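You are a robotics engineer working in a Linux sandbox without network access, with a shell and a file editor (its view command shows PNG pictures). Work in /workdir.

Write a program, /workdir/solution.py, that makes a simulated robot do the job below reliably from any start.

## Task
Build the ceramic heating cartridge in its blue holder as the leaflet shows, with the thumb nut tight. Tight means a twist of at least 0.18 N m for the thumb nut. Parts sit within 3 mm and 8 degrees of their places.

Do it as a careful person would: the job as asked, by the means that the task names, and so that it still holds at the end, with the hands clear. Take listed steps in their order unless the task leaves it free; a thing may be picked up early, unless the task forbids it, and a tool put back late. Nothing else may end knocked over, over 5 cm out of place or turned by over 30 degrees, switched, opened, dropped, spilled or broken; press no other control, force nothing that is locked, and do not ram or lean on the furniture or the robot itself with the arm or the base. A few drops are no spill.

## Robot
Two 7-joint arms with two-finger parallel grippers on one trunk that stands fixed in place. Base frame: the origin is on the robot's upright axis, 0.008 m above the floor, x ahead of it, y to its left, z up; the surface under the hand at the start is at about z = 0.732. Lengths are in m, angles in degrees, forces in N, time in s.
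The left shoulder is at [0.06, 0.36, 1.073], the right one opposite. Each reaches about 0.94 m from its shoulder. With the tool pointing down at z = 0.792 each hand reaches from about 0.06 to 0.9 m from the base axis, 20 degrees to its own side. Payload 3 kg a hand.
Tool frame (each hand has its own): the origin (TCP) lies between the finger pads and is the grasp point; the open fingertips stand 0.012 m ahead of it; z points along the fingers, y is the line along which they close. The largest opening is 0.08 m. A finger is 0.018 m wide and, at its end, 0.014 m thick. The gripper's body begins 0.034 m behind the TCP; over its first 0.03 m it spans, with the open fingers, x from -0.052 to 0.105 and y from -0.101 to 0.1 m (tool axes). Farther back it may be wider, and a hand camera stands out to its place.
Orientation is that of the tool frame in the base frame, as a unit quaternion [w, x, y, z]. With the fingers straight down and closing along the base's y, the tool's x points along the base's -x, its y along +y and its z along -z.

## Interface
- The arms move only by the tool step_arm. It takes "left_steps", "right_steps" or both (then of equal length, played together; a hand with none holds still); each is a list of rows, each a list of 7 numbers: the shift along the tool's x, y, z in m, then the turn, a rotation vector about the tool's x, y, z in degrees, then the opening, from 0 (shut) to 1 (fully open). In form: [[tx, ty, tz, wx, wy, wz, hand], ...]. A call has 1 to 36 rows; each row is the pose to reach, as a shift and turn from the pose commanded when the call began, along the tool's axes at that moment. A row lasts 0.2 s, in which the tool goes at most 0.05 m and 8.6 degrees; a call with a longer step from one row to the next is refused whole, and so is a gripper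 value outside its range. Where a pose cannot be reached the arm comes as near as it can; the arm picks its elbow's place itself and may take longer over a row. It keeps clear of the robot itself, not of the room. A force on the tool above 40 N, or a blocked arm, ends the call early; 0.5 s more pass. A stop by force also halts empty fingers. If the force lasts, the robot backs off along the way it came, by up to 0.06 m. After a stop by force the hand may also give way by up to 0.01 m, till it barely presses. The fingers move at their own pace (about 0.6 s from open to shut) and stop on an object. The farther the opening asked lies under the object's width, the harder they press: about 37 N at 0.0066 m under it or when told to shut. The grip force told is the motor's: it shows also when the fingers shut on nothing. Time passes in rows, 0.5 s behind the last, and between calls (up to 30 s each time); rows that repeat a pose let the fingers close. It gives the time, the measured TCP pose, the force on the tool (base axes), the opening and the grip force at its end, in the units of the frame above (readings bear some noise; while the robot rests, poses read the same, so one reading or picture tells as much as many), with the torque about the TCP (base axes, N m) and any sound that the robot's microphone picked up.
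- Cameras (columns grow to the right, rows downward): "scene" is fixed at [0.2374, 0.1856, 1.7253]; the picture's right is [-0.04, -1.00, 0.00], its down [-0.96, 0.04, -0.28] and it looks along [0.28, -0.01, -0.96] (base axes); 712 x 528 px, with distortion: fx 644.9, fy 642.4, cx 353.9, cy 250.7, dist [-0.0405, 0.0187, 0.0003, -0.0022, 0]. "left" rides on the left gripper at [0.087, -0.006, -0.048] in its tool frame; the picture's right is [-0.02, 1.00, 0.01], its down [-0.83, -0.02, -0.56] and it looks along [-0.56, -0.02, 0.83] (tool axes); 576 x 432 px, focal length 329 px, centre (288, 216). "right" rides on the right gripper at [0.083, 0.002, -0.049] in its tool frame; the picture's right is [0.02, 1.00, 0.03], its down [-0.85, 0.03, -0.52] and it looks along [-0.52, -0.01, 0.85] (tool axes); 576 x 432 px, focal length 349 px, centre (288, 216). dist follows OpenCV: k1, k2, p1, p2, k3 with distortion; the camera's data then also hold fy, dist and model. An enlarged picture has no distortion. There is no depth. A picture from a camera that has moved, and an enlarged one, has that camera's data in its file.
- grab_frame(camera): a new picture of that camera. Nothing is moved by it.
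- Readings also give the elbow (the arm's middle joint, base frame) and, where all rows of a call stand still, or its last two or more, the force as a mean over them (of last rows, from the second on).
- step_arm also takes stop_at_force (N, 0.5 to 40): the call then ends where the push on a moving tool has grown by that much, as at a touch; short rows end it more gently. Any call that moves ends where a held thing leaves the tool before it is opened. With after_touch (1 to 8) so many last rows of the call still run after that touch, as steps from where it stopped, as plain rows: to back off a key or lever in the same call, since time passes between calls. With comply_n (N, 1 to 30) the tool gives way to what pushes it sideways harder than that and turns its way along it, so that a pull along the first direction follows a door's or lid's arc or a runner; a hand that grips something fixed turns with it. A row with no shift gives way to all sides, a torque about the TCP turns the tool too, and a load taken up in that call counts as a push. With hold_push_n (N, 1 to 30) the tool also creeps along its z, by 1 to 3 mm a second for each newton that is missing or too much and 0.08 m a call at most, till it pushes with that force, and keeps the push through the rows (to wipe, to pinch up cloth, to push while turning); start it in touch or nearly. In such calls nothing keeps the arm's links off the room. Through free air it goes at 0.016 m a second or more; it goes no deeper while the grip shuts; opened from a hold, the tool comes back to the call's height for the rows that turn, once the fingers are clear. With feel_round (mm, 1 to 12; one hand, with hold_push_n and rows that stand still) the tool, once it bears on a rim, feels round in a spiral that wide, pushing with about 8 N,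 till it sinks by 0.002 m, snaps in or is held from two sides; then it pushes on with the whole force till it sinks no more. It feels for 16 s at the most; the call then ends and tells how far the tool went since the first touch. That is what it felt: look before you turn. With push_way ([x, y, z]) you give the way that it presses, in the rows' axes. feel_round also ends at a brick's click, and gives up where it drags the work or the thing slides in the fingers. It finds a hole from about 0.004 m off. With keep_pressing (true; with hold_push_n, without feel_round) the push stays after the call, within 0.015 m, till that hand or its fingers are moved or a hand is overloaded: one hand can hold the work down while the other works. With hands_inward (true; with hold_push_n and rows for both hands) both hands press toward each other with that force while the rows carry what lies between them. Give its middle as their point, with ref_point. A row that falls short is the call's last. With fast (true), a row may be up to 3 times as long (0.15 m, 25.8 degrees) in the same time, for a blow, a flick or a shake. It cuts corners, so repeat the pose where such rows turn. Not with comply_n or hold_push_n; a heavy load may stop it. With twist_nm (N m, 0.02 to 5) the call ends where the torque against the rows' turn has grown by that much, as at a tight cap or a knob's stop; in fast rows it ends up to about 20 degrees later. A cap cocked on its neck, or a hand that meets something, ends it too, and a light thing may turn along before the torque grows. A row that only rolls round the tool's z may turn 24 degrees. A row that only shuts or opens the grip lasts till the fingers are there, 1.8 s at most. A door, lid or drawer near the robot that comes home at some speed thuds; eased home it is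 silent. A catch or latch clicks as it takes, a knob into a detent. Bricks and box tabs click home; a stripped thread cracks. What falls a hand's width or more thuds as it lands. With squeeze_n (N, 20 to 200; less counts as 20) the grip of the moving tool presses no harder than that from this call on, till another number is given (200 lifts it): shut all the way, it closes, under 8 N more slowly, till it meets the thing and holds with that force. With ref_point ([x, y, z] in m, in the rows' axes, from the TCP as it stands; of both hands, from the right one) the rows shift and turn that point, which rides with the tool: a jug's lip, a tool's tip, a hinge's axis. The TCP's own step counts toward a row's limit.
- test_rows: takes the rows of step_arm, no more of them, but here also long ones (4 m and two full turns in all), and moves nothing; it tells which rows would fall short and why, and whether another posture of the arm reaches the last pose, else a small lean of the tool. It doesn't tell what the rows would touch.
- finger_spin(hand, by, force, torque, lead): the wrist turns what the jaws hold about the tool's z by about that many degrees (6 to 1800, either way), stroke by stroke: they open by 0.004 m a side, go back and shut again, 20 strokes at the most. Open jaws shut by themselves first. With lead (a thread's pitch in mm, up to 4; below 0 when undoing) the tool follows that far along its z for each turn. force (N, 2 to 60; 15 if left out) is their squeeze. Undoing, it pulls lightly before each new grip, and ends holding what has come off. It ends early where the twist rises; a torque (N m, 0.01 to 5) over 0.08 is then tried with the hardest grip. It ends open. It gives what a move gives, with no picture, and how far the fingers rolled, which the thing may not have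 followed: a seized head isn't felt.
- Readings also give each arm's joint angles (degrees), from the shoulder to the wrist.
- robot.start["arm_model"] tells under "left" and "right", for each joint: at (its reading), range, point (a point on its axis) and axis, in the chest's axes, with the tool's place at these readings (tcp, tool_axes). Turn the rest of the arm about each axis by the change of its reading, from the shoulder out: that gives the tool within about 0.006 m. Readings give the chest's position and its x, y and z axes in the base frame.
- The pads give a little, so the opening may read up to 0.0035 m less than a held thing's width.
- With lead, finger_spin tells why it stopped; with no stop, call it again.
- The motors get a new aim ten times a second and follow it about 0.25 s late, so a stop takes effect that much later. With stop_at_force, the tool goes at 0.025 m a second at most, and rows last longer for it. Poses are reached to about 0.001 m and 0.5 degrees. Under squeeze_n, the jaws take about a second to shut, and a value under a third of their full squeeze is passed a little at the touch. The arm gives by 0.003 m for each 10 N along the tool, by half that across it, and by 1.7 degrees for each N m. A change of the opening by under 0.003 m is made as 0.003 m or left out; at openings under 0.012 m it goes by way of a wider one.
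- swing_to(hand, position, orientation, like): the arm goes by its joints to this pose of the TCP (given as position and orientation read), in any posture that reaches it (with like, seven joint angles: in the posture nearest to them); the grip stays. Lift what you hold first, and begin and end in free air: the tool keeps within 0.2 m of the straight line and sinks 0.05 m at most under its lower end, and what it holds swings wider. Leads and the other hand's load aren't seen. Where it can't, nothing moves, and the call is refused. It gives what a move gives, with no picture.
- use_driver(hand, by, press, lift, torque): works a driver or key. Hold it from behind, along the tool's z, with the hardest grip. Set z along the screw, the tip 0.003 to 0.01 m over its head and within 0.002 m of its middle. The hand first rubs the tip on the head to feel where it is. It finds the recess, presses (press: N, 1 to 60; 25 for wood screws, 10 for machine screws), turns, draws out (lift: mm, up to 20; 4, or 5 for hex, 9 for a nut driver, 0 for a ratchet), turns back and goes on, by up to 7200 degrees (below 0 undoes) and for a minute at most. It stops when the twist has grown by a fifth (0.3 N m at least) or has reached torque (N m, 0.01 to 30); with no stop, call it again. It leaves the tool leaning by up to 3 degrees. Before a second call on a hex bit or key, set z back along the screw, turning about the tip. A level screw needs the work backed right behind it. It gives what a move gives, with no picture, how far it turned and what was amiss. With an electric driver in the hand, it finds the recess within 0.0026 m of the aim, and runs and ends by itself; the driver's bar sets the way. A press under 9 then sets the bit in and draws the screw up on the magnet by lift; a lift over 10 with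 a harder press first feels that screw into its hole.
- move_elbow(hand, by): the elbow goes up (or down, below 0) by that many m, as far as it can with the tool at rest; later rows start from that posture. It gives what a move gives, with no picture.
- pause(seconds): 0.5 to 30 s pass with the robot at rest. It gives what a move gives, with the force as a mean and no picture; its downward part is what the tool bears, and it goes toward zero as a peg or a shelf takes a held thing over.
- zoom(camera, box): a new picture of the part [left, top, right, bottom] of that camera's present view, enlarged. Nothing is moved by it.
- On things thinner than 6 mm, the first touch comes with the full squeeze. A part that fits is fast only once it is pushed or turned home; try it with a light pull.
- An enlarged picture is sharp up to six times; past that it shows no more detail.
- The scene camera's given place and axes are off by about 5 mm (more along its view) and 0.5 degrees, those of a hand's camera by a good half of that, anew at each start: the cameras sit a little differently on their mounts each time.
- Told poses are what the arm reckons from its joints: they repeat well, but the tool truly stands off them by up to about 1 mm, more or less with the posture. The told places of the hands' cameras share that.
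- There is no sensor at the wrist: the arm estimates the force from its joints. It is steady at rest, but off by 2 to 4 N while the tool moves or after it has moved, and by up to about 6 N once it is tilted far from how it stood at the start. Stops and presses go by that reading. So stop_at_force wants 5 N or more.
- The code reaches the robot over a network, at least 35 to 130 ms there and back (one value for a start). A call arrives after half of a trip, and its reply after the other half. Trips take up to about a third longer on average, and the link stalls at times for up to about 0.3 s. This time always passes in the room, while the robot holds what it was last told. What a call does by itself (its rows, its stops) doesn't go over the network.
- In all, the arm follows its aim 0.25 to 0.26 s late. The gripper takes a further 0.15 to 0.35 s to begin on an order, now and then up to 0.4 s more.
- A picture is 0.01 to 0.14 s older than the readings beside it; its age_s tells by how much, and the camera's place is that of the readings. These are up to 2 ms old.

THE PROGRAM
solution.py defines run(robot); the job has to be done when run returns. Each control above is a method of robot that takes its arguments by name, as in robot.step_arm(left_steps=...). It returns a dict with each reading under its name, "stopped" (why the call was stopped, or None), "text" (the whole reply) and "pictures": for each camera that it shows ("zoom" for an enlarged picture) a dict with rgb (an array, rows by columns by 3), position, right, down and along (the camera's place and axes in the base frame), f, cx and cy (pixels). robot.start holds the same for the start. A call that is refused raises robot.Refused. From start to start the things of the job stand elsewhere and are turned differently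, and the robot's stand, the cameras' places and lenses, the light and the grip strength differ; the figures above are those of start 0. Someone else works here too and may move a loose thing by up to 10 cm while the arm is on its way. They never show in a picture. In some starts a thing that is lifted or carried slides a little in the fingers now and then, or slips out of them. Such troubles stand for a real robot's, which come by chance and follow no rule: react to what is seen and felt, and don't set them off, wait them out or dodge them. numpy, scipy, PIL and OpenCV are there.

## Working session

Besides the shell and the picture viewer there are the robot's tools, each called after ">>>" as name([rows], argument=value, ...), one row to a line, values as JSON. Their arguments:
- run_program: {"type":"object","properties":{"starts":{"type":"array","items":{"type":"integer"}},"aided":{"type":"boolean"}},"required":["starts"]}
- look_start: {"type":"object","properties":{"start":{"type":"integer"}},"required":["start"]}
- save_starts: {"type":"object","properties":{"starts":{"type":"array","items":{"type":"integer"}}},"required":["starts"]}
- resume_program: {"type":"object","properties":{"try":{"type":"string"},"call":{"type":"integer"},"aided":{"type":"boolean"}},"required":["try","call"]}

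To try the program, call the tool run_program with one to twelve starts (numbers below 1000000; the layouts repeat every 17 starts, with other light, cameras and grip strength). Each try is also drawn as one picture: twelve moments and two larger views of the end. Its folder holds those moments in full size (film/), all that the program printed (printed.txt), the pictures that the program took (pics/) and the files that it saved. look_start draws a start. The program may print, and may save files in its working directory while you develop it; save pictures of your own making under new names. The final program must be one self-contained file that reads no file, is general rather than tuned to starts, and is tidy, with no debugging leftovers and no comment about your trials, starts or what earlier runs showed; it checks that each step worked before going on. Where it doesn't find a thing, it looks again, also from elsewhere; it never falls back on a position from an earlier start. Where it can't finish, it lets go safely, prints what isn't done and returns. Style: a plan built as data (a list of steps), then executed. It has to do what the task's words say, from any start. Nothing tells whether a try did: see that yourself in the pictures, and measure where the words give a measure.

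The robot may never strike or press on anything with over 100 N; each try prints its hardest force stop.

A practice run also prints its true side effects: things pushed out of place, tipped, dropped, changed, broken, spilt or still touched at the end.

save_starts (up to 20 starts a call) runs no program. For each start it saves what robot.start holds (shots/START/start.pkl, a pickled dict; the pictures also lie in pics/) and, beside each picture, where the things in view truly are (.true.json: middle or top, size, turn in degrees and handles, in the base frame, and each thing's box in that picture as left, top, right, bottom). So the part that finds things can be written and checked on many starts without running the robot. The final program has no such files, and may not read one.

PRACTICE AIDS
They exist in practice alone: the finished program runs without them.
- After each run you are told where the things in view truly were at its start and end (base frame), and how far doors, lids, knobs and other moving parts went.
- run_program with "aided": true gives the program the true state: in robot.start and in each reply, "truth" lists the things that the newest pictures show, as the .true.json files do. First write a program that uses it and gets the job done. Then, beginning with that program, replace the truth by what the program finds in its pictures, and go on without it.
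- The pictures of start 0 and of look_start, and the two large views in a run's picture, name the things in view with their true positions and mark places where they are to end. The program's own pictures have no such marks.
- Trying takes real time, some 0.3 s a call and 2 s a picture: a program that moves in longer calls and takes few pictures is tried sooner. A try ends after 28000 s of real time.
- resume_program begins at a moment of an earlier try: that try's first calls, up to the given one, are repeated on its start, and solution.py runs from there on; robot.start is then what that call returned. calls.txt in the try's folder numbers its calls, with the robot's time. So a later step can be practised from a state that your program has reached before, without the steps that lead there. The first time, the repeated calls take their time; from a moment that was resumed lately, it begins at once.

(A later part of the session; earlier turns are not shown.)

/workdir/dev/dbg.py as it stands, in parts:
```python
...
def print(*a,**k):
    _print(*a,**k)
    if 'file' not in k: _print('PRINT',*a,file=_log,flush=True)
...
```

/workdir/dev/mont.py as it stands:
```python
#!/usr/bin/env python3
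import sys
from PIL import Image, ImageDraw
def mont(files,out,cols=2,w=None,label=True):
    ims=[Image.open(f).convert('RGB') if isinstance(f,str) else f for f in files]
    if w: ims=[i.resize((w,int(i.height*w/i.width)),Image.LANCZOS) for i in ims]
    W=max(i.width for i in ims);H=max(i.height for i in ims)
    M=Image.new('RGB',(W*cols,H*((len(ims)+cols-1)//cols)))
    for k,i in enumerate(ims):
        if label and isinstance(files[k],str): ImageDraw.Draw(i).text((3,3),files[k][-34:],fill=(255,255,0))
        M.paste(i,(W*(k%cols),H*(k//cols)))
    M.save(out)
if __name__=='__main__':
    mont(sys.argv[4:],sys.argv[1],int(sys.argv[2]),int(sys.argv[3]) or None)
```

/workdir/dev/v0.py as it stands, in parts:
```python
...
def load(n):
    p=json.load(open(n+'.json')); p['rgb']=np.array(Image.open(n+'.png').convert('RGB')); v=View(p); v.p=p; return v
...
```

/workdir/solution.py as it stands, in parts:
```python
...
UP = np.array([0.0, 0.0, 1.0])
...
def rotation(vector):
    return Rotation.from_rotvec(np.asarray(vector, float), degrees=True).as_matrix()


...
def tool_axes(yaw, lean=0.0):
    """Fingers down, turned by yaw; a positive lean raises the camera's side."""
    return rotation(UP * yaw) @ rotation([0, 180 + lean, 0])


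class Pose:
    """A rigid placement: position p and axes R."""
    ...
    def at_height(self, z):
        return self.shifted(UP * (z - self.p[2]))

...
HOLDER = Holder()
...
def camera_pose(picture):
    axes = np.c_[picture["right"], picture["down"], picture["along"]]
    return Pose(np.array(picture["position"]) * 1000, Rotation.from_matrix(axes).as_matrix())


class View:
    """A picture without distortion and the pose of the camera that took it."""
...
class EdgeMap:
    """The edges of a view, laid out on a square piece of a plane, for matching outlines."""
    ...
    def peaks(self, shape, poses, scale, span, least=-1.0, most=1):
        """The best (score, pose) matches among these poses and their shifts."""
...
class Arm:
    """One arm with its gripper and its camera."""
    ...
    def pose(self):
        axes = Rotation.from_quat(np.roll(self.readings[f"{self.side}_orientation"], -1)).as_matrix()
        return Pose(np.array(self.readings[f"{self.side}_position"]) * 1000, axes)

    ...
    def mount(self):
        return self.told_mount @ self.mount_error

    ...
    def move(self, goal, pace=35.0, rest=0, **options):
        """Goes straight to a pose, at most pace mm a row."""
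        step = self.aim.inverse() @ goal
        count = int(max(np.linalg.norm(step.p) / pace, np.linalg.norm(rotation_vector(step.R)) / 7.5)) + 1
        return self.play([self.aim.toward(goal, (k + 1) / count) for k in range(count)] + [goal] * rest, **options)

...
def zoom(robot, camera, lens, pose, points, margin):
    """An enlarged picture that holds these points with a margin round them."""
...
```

View /tmp/m.png

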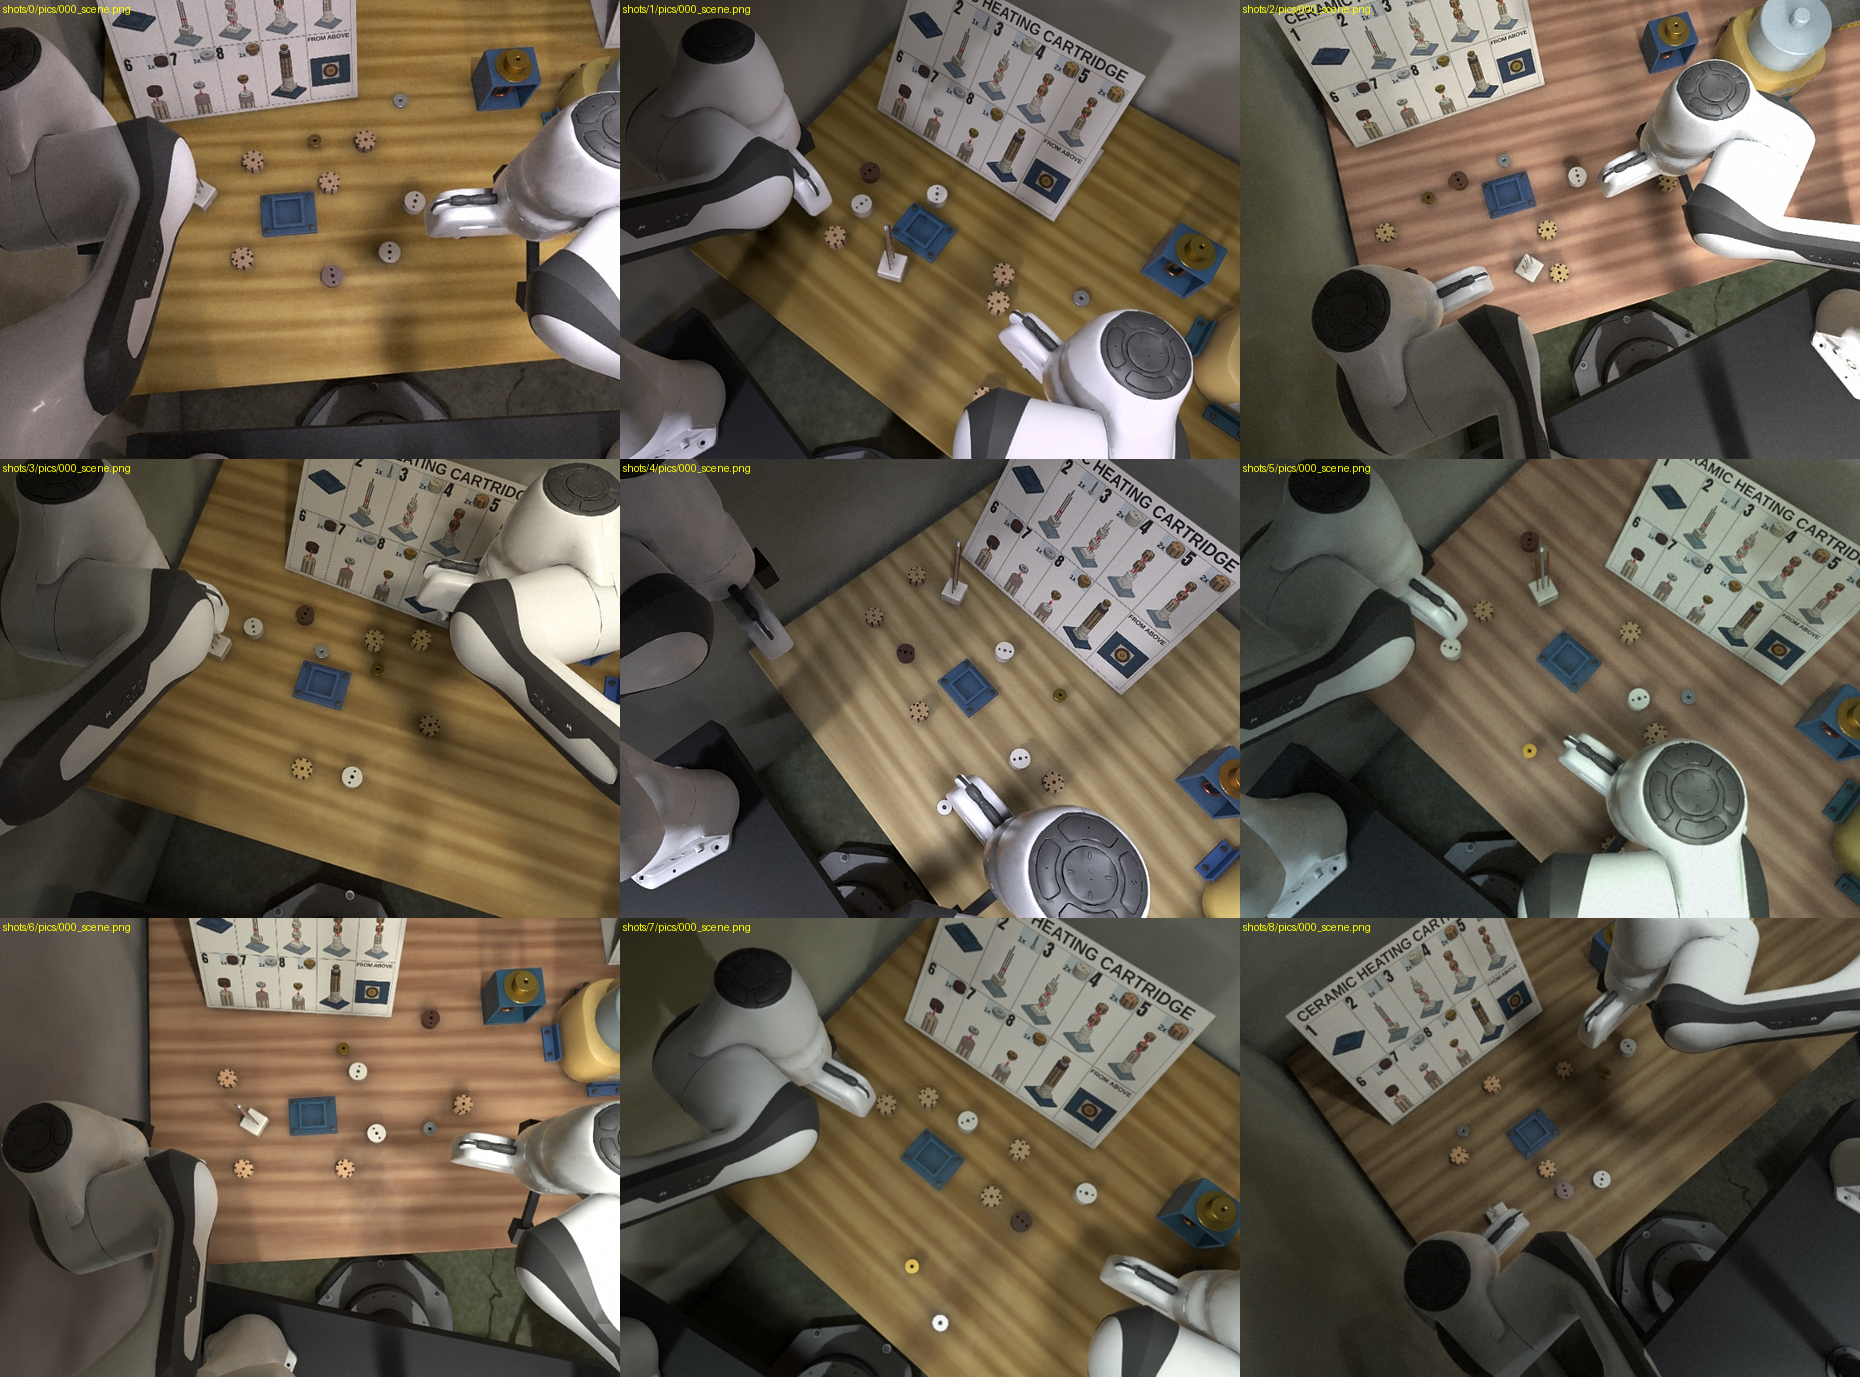

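View /tmp/m2.png

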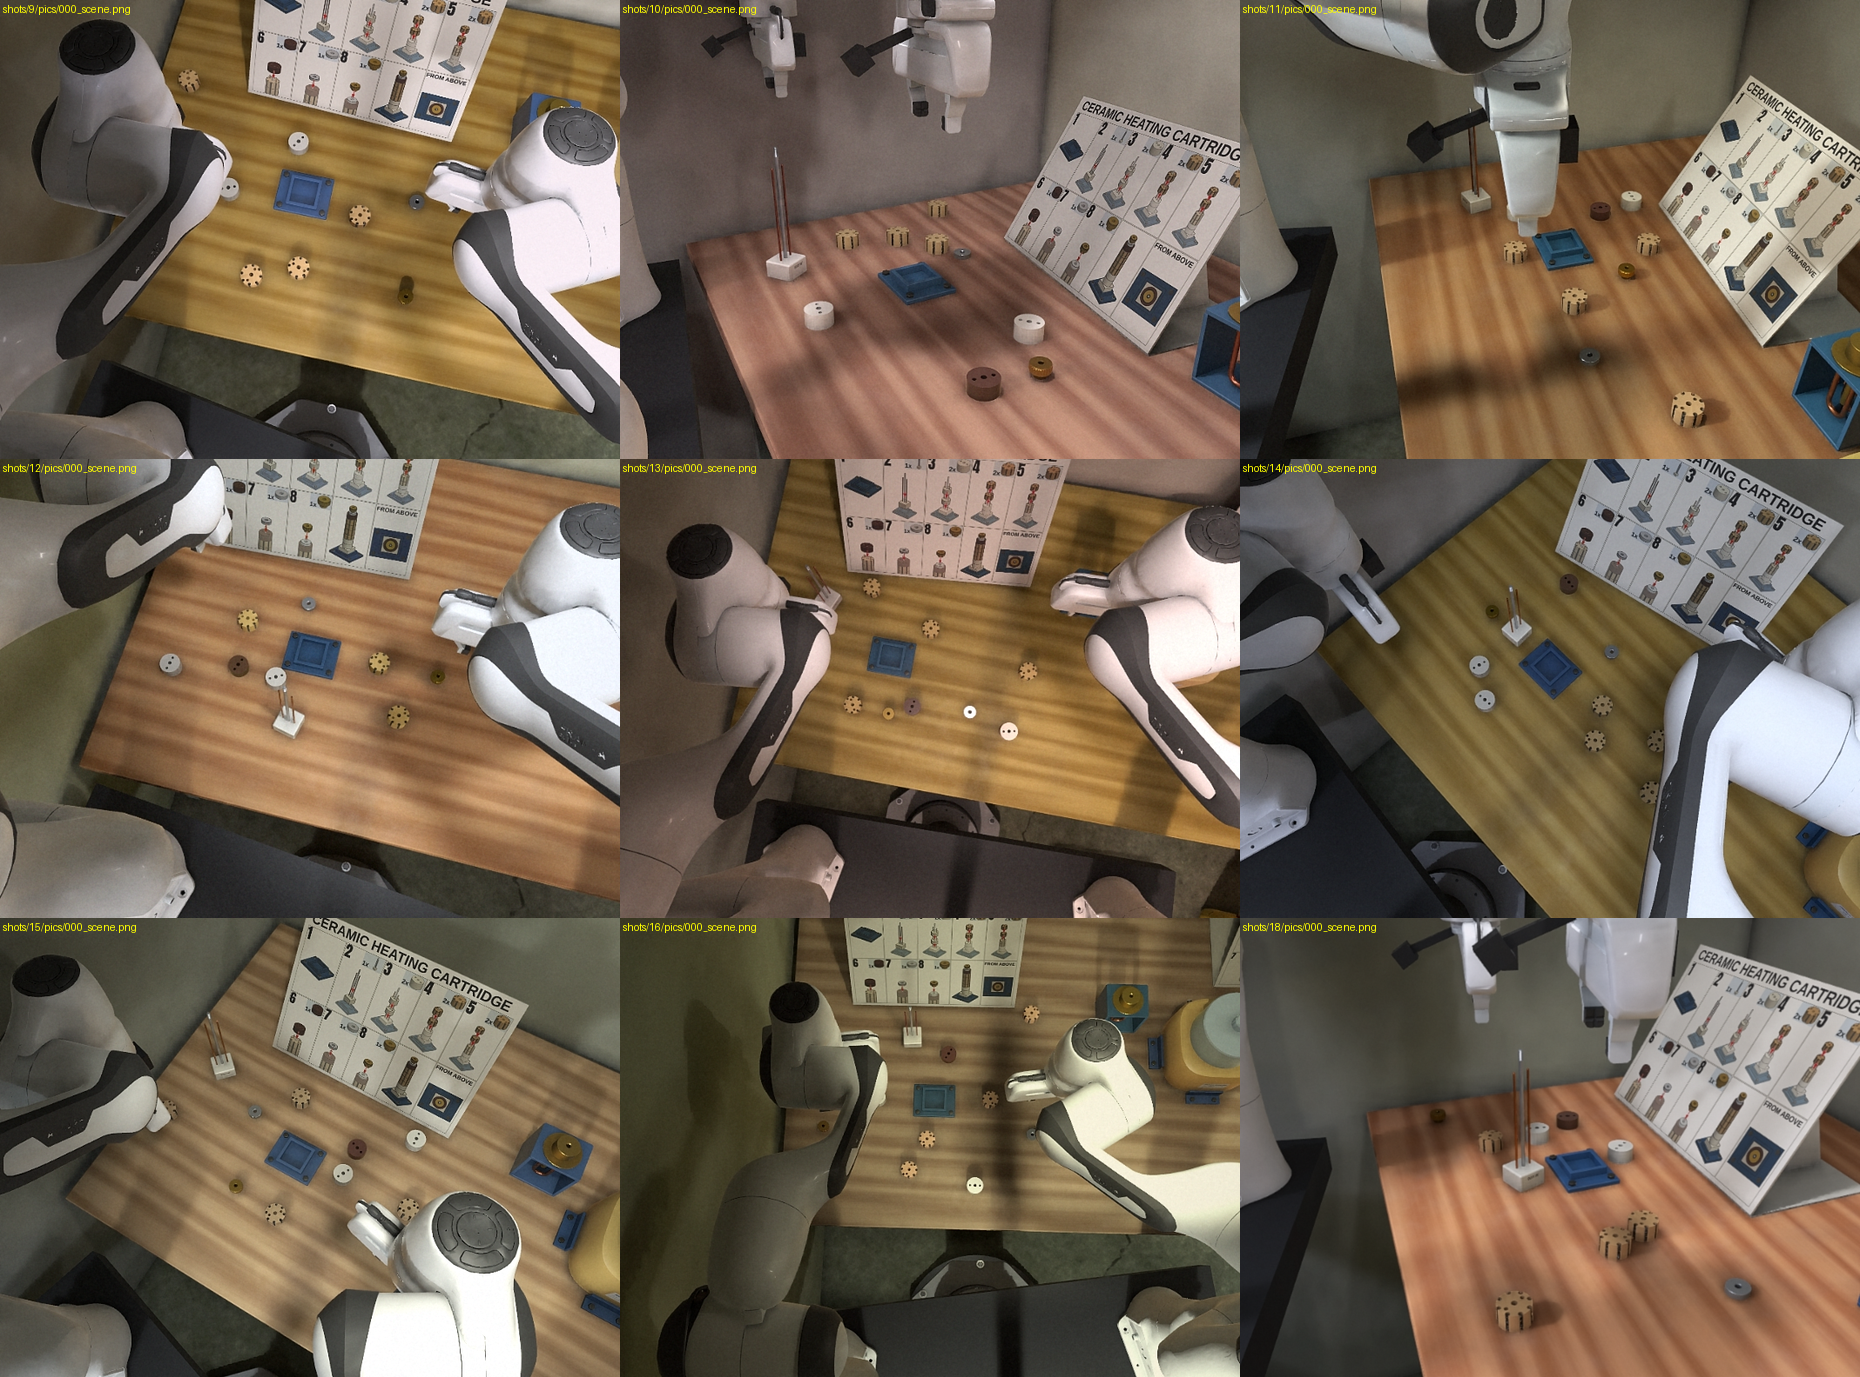

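```bash
cd /workdir && python3 -c "
import json,glob,numpy as np,pickle
for i in range(17):
    T={}
    for j in (i,i+17):
      for f in glob.glob(f'shots/{j}/pics/*.true.json'):
        for t in json.load(open(f))['things']: T[(t['name'],tuple(np.round(t['centre'][:2],2)))]=t
    if i==0:
        for t in T.values(): print({k:v for k,v in t.items() if k!='box'})
    s=pickle.load(open(f'shots/{i}/start.pkl','rb'))
    P=[(round(float(np.hypot(t['centre'][0]-.06,t['centre'][1]-.36)),2),t['name'][:8]) for t in T.values() if t['name'].split()[0] in('white','wound','brown','thick','thumb','terminal')]
    print(i,len(P),sorted(P)[-2:],sorted(P)[0],s['left_position'],s['right_position'])
"; cat runs/008_start0/log.txt | head -40 | cut -c1-220
```

```text
{'name': 'terminal head', 'centre': [0.581, 0.374, 0.832], 'size': [0.044, 0.044, 0.201], 'yaw': 145.0, 'tilt': 0, 'foot_top_z': [0.732, 0.933]}
{'name': 'white spacer', 'centre': [0.455, 0.036, 0.743], 'size': [0.038, 0.038, 0.022], 'yaw': -6.0, 'tilt': 0, 'foot_top_z': [0.732, 0.754]}
{'name': 'white spacer', 'centre': [0.549, -0.019, 0.743], 'size': [0.038, 0.038, 0.022], 'yaw': -20.0, 'tilt': 0, 'foot_top_z': [0.732, 0.754]}
{'name': 'wound segment', 'centre': [0.642, 0.276, 0.743], 'size': [0.038, 0.038, 0.022], 'yaw': -119.0, 'tilt': 0, 'foot_top_z': [0.732, 0.754]}
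{'name': 'wound segment', 'centre': [0.456, 0.297, 0.743], 'size': [0.038, 0.038, 0.022], 'yaw': -61.0, 'tilt': 0, 'foot_top_z': [0.732, 0.754]}
{'name': 'wound segment', 'centre': [0.594, 0.135, 0.743], 'size': [0.038, 0.038, 0.022], 'yaw': -146.0, 'tilt': 0, 'foot_top_z': [0.732, 0.754]}
{'name': 'wound segment', 'centre': [0.675, 0.063, 0.743], 'size': [0.038, 0.038, 0.022], 'yaw': 99.0, 'tilt': 0, 'foot_top_z': [0.732, 0.754]}
{'name': 'brown end piece', 'centre': [0.417, 0.139, 0.741], 'size': [0.038, 0.038, 0.018], 'yaw': 7.0, 'tilt': 0, 'foot_top_z': [0.732, 0.75]}
{'name': 'thick washer', 'centre': [0.763, -0.013, 0.736], 'size': [0.028, 0.027, 0.008], 'yaw': 139.0, 'tilt': 0, 'foot_top_z': [0.732, 0.74]}
{'name': 'thumb nut', 'centre': [0.679, 0.159, 0.741], 'size': [0.026, 0.025, 0.018], 'yaw': 83.0, 'tilt': 0, 'foot_top_z': [0.732, 0.75]}
{'name': 'copper short element', 'centre': [0.776, -0.207, 0.798], 'size': [0.068, 0.068, 0.119], 'yaw': -88.0, 'tilt': 0, 'foot_top_z': [0.739, 0.857]}
{'name': 'cartridge leaflet', 'centre': [0.851, 0.294, 0.868], 'size': [0.431, 0.197, 0.272], 'yaw': -84.0, 'tilt': 0, 'foot_top_z': [0.732, 1.004]}
{'name': 'round cover', 'centre': [0.694, -0.411, 0.898], 'size': [0.143, 0.143, 0.094], 'yaw': -88.0, 'tilt': 0, 'foot_top_z': [0.851, 0.945]}
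0 10 [(0.68, 'wound se'), (0.8, 'thick wa')] (0.4, 'wound se') [0.4893, 0.4185, 1.0709] [0.4071, -0.0508, 1.0746]
1 10 [(0.61, 'wound se'), (0.73, 'thick wa')] (0.35, 'thumb nu') [0.4147, 0.4328, 1.0131] [0.4832, -0.0458, 1.0118]
2 10 [(0.67, 'wound se'), (0.79, 'white sp')] (0.42, 'wound se') [0.4279, 0.3479, 1.0761] [0.4833, -0.0496, 1.0343]
3 10 [(0.71, 'wound se'), (0.77, 'wound se')] (0.43, 'wound se') [0.5632, 0.3877, 1.0355] [0.6821, -0.0433, 0.9935]
4 10 [(0.65, 'wound se'), (0.71, 'thumb nu')] (0.44, 'wound se') [0.3495, 0.42, 1.0834] [0.4095, -0.0319, 1.0826]
5 10 [(0.68, 'wound se'), (0.72, 'thick wa')] (0.41, 'white sp') [0.4529, 0.3586, 1.047] [0.4088, -0.0369, 1.0911]
6 10 [(0.67, 'wound se'), (0.79, 'brown en')] (0.37, 'wound se') [0.3886, 0.5448, 1.0273] [0.4852, 0.0142, 1.0654]
7 10 [(0.81, 'wound se'), (0.88, 'white sp')] (0.54, 'thumb nu') [0.6014, 0.2355, 1.0098] [0.5686, -0.3272, 1.0048]
8 10 [(0.78, 'wound se'), (0.81, 'white sp')] (0.5, 'brown en') [0.5083, 0.3403, 0.9718] [0.6266, -0.1221, 1.0097]
9 10 [(0.7, 'wound se'), (0.8, 'brown en')] (0.35, 'wound se') [0.4701, 0.4233, 1.0594] [0.5654, -0.0288, 1.0157]
10 10 [(0.63, 'wound se'), (0.65, 'thumb nu')] (0.27, 'terminal') [0.3556, 0.4676, 1.0393] [0.4783, 0.0814, 1.055]
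11 10 [(0.67, 'white sp'), (0.7, 'wound se')] (0.4, 'terminal') [0.3681, 0.5049, 1.0585] [0.4786, 0.0782, 1.0307]
12 10 [(0.61, 'thumb nu'), (0.72, 'wound se')] (0.34, 'terminal') [0.4962, 0.4301, 1.0452] [0.4821, -0.0561, 1.0117]
13 10 [(0.65, 'wound se'), (0.68, 'wound se')] (0.37, 'wound se') [0.5296, 0.4006, 1.0503] [0.6237, -0.1329, 1.0714]
14 10 [(0.66, 'wound se'), (0.69, 'wound se')] (0.4, 'white sp') [0.3716, 0.3843, 1.0224] [0.6368, -0.0993, 1.0842]
15 10 [(0.62, 'wound se'), (0.71, 'white sp')] (0.38, 'thumb nu') [0.3917, 0.5459, 0.9876] [0.4813, 0.0577, 1.0149]
16 10 [(0.76, 'terminal'), (0.92, 'wound se')] (0.45, 'wound se') [0.6298, 0.2717, 1.0533] [0.5264, -0.1434, 1.0456]
#4 t=2.5 right step_arm n=9  p=[ 350.  -349.8 1099.7] yaw 0.1 lean -0.0 w=80.1 F=[-0.7  0.8 -0.2] q=[ 17 -51 -12 157 -10  74  12]  
#5 t=5.8 left step_arm n=10  p=[ 449.7  100.2 1049.7] yaw 0.0 lean 0.0 w=80.1 F=[ 0.   0.5 -1.6] q=[ 10 -13  23 136   6  57  29]  
#6 t=7.5 left step_arm n=6  p=[436.1  45.4 861.9] yaw 0.0 lean 0.0 w=80.1 F=[-1.6  0.8 -0.8] q=[ 14  13  25 139 -11  30  48]  
  fit#1 white spacer <[454.48  37.85 733.53] yaw -5.6 z [ 0. -0.  1.]> sup 0.99 moved [-1.22 -0.09  1.53]
#8 t=9.6 left step_arm n=7  p=[491.5  30.2 839.6] yaw 50.2 lean 0.0 w=80.1 F=[ 1.8 -0.2 -2.7] q=[ 23  22  13 128 -10  31  94]  
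  fit#2 white spacer <[453.2   37.01 733.51] yaw -5.6 z [ 0. -0.  1.]> sup 1.00 moved [ 0.03 -0.69  1.51]
#10 t=12.7 left step_arm n=12  p=[546.4  63.4 897.9] yaw -30.2 lean 29.9 w=80.1 F=[ 0.7 -0.7 -1. ] q=[  8  37  28  94 -14  83  10]  
  fit#3 white spacer <[456.69  37.6  733.84] yaw -5.6 z [ 0. -0.  1.]> sup 0.99 moved [0.54 0.22 1.84]
#12 t=15.2 left step_arm n=9  p=[503.   31.8 828.2] yaw -90.4 lean 0.1 w=80.1 F=[-0.2 -1.  -1.1] q=[ -1  30  36 125 -32  34 -32]  
  fit#4 white spacer <[457.26  35.72 733.49] yaw -5.6 z [ 0. -0.  1.]> sup 1.00 moved [0.38 0.92 1.49]
#14 t=18.0 left step_arm n=7  p=[426.3  77.4 873.4] yaw -139.7 lean 9.9 w=80.1 F=[ 0.4 -0.6  0.2] q=[-14  11  51 144 -36  32 -72]  
  fit#5 white spacer <[455.73  34.14 733.91] yaw -5.6 z [ 0. -0.  1.]> sup 0.99 moved [0.   0.73 1.91]
PRINT calib [-2.2119, -0.7599, 0.1455, -0.0135, -0.0074, -0.0763, 1.0072] [454.7   35.6  754.04] [0.04 0.03 0.1 ]
#16 t=19.5 left step_arm n=4  p=[ 427.5   77.  1002.5] yaw -139.7 lean 9.9 w=80.1 F=[ 1.5 -0.7 -0.8] q=[ -12  -16   52  141    4   47 -103]  
#17 t=24.2 left step_arm n=21  p=[ 554.   224.4 1001.5] yaw 0.3 lean 20.3 w=80.1 F=[ 1.1 -0.6  0.5] q=[-34  15  51 114  -6  76  20]  
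#18 t=25.8 left step_arm n=5  p=[555.5 224.5 857.2] yaw -0.5 lean 20.0 w=80.1 F=[ 0.9  0.8 -3.1] q=[-28  31  44 119 -18  60  27]  
  fit#6 blue holder <[539.12 213.43 731.02] yaw 92.2 z [0. 0. 1.]> sup 0.93 moved [ 0.14 -0.1  -0.85]
#20 t=28.2 left step_arm n=5  p=[ 554.9  224.8 1002. ] yaw -0.4 lean 20.0 w=80.1 F=[ 0.2 -0.4 -2.2] q=[-35  15  51 114  -6  76  20]  
#21 t=30.6 left step_arm n=9  p=[ 580.7  374.2 1001.1] yaw 55.2 lean 0.1 w=80.1 F=[ 0.1 -1.1 -0.3] q=[-43   0  41 130   0  50  53]  
#22 t=31.6 left step_arm n=2  p=[580.9 374.8 963.2] yaw 55.0 lean -0.1 w=80.1 F=[-0.1 -0.2  0.5] q=[-42   5  41 131  -5  45  57]  
  fit#7 terminal head's block <[580.96 373.88 731.6 ] yaw 145.4 z [ 0. -0.  1.]> sup 0.89 moved [ 0.24  0.29 -0.28]
  fit#8 tip <[581.11 373.95 731.87] yaw 147.6 z [ 0. -0.  1.]> sup 0.94 moved [0.16 0.07 0.27]
  fit#9 terminal head <[580.91 373.79 731.98] yaw 145.4 z [0. 0. 1.]> sup 0.90 moved [-0.05 -0.09  0.38]
#25 t=33.5 left step_arm n=3  p=[580.8 374.4 962.9] yaw 55.0 lean -0.1 w=29.9 F=[-0.1  0.   0.3] q=[-42   5  41 131  -5  45  57]  
#26 t=34.4 left step_arm n=1  p=[581.4 373.8 930.4] yaw 55.0 lean -0.1 w=29.9 F=[ 0.8 -2.6 -1.7] q=[-45  10  43 132 -11  41  61]  
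#27 t=35.1 left step_arm n=1  p=[580.9 373.9 920.7] yaw 55.0 lean -0.1 w=29.9 F=[ 0.4 -0.5  0.5] q=[-44  11  42 132 -12  40  62]  
#28 t=36.7 left step_arm n=3  p=[581.  374.  920.4] yaw 55.0 lean -0.1 w=5.6 F=[ 0.6 -0.5  0. ] q=[-44  11  42 132 -12  40  62]  
#29 t=38.3 left step_arm n=5  p=[580.5 374.2 965.6] yaw 55.0 lean -0.1 w=5.6 F=[ 0.6 -0.6 -2.8] q=[-45   5  44 131  -5  46  57]  
#30 t=40.6 left step_arm n=9  p=[539.6 213.5 964.9] yaw 1.9 lean 0.0 w=5.6 F=[-0.1  1.6 -3.4] q=[-35   1  52 135   0  44  19]  
#31 t=42.0 left step_arm n=4  p=[539.5 213.7 949.9] yaw 1.8 lean -0.0 w=5.6 F=[-1.7 -1.8 -2. ] q=[-35   4  52 136  -4  42  22]  
  fit#10 terminal head <[539.19 214.4  761.44] yaw 92.3 z [ 0.01 -0.    1.  ]> sup 0.95 moved [ 0.09  0.72 -0.04]
#34 t=43.1 left step_arm n=2  p=[538.5 213.  943.8] yaw 1.7 lean -0.6 w=5.6 F=[-0.1  0.5 -2.8] q=[-34   4  51 136  -5  41  23]  
  fit#11 terminal head <[539.91 213.65 755.27] yaw 92.1 z [-0.01 -0.    1.  ]> sup 0.94 moved [-0.17 -0.46 -0.07]
#37 t=44.0 left step_arm n=1  p=[538.9 213.6 941.6] yaw 1.8 lean -0.5 w=5.6 F=[ 0.1 -0.4 -2.9] q=[-34   4  51 136  -6  40  23]  
#38 t=46.4 left step_arm n=9 {'stop_at_force': 6} p=[538.9 213.4 928.4] yaw 1.8 lean -0.1 w=5.6 F=[-0.4  0.8  0.2] q=[-37   8  54 136 -10  40  26] stopped in row 9 (left hand): the force on the tool changed by as much as
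PRINT head <[538.8  214.03 739.87] yaw 92.2 z [ 0. -0.  1.]> <[539.12 213.43 739.08] yaw 92.2 z [0. 0. 1.]>
#39 t=48.2 left step_arm n=3  p=[539.  213.6 928.3] yaw 1.7 lean -0.1 w=49.6 F=[0.1 0.7 0.5] q=[-37   8  54 136 -10  39  26]  
#40 t=49.1 left step_arm n=2  p=[538.8 214.3 973.4] yaw 1.8 lean -0.1 w=49.6 F=[-1.  -1.  -1.8] q=[-38  -1  56 135   1  46  18]  
#41 t=49.9 left step_arm n=1  p=[ 538.4  213.7 1001.3] yaw 1.7 lean -0.2 w=49.6 F=[ 1.4 -0.8 -2.8] q=[-38  -5  54 133   6  50  15]  
#42 t=53.3 left step_arm n=14  p=[ 449.6   93.  1002.2] yaw 84.0 lean 45.1 w=49.6 F=[-0.5  0.   0. ] q=[-33 -16  54 145  73  60  56]  
```

```bash
cd /workdir && grep -l "blue holder" runs/007_start0/log.txt; grep "blue holder" runs/00[78]*/log.txt; python3 dev/mont.py /tmp/m.png 3 576 runs/008_start0/fit006_0.jpg runs/008_start0/fit007_0.jpg runs/008_start0/fit008_0.jpg runs/008_start0/fit010_0.jpg runs/008_start0/fit012_0.jpg runs/008_start0/in28.jpg
```

```text
runs/007_start0/log.txt
runs/007_start0/log.txt:  fit#6 blue holder <[539.16 213.47 730.83] yaw 92.2 z [ 0. -0.  1.]> sup 0.94 moved [ 0.18 -0.07 -0.89]
runs/008_start0/log.txt:  fit#6 blue holder <[539.12 213.43 731.02] yaw 92.2 z [0. 0. 1.]> sup 0.93 moved [ 0.14 -0.1  -0.85]
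```

View /tmp/m.png

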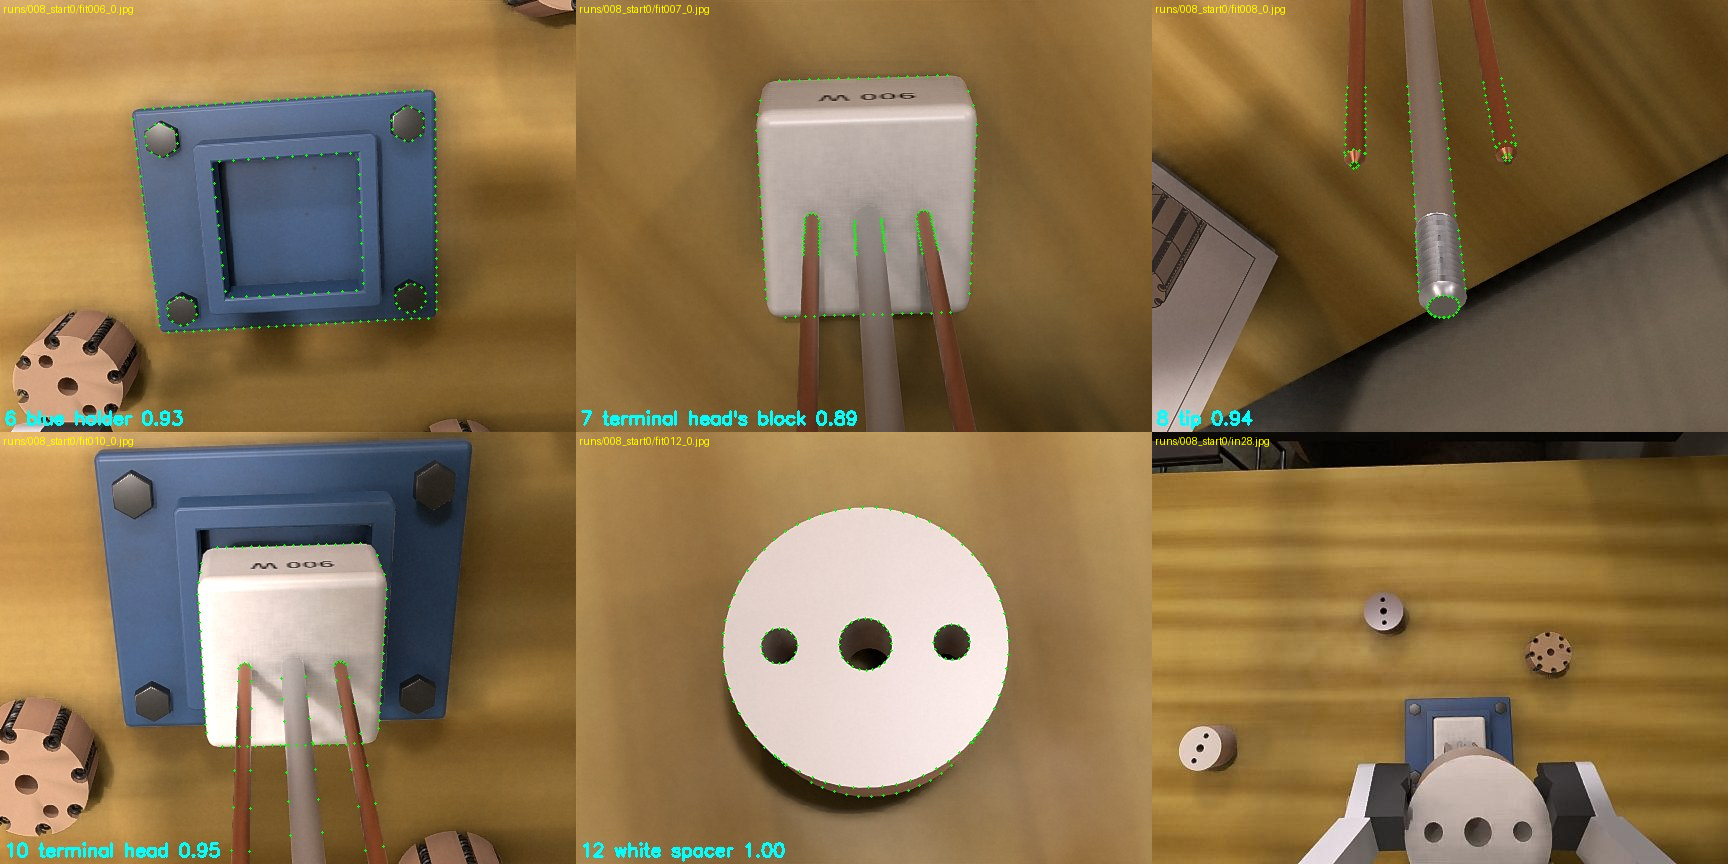

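```bash
cd /workdir && cat > dev/t3.py <<'EOF'

def run(robot):
    S=dict(robot.start); L=Arm(robot,'left',S); Rr=Arm(robot,'right',S)
    D={'wide':[],'zoom':[],'cal':{}, 'scene':[], 'start':{k:v for k,v in robot.start.items() if k!='pictures'}}
    T={}
    def note(r):
        for t in r['truth']: T[(t['name'],round(t['centre'][0],2),round(t['centre'][1],2))]=t
    Rr.move(Pose([350,-420,1100],tool_axes(0)))
    R=tool_axes(0,22)
    L.move(L.pose.at_height(1060))
    for k,y in enumerate(np.arange(500,-101,-75)):
        L.move(Pose([470+60*(k%2),y,1060],R))
        r=robot.grab_frame(camera='left'); note(r)
        D['wide'].append((r['pictures']['left'],L.pose.p,L.pose.R,L.width))
        if k in (1,4,7):
            for t in r['truth']:
                if t['name'].split()[0] in('white','wound','brown','thick','thumb','terminal') and abs(t['centre'][1]*1e3-y)<220:
                    p=np.array([t['centre'][0]*1e3,t['centre'][1]*1e3,t['foot_top_z'][0]*1e3+15])
                    D['zoom'].append((zoom(robot,'left',L.lens,L.pose@L.mount,p,45),L.pose.p,L.pose.R,L.width,t))
    D['truth']=list(T.values())
    sp=sorted([t for t in T.values() if t['name']=='white spacer'],key=lambda t:np.hypot(t['centre'][0]-.48,t['centre'][1]-.3))[0]
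    Z=sp['foot_top_z'][0]*1e3
    best=[]
    for pic,*_ in D['wide'][2:7:2]:
        v=View(pic,camera_pose(pic)); e=EdgeMap(v,Pose([560,200,Z+8]),350,2)
        best+=e.peaks(HOLDER,[Pose([560,200,Z],rotation(UP*a)) for a in range(60,121,3)],sp['size'][0]/0.038,280)
    print(best); hold=max(best,key=lambda b:b[0])[1]
    for name,top,rad in (('holder',hold.p+UP*8,70),('spacer',np.array([sp['centre'][0]*1e3,sp['centre'][1]*1e3,Z+22]),34)):
        D['cal'][name]=[top]
        for yaw,lean,h,off in [(0,0,265,(0,0)),(60,15,330,(80,0)),(-20,25,265,(-90,30)),(-90,10,265,(0,0)),(-150,30,265,(60,0))]:
            R=tool_axes(yaw,lean); ray=R@L.mount.R@[off[0],off[1],330]; cam=R@L.mount.p
            p=top-ray*(Z+h+cam[2]-top[2])/-ray[2]-cam
            L.move(Pose(p,R))
            D['cal'][name].append((zoom(robot,'left',L.lens,L.pose@L.mount,top,rad),L.pose.p,L.pose.R,L.width))
            if yaw in(60,-150) and name=='holder': D['scene'].append((robot.grab_frame(camera='scene')['pictures']['scene'],L.joints,Rr.joints))
    _pk.dump(D,open('data.pkl','wb'))
EOF
cat src/[0-4]*.py dev/dbg.py dev/t3.py > solution.py; df -h /workdir | tail -1; du -sh runs
```

```text
/dev/vda        252G  1.6G   80G   2% /
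100M	runs
```

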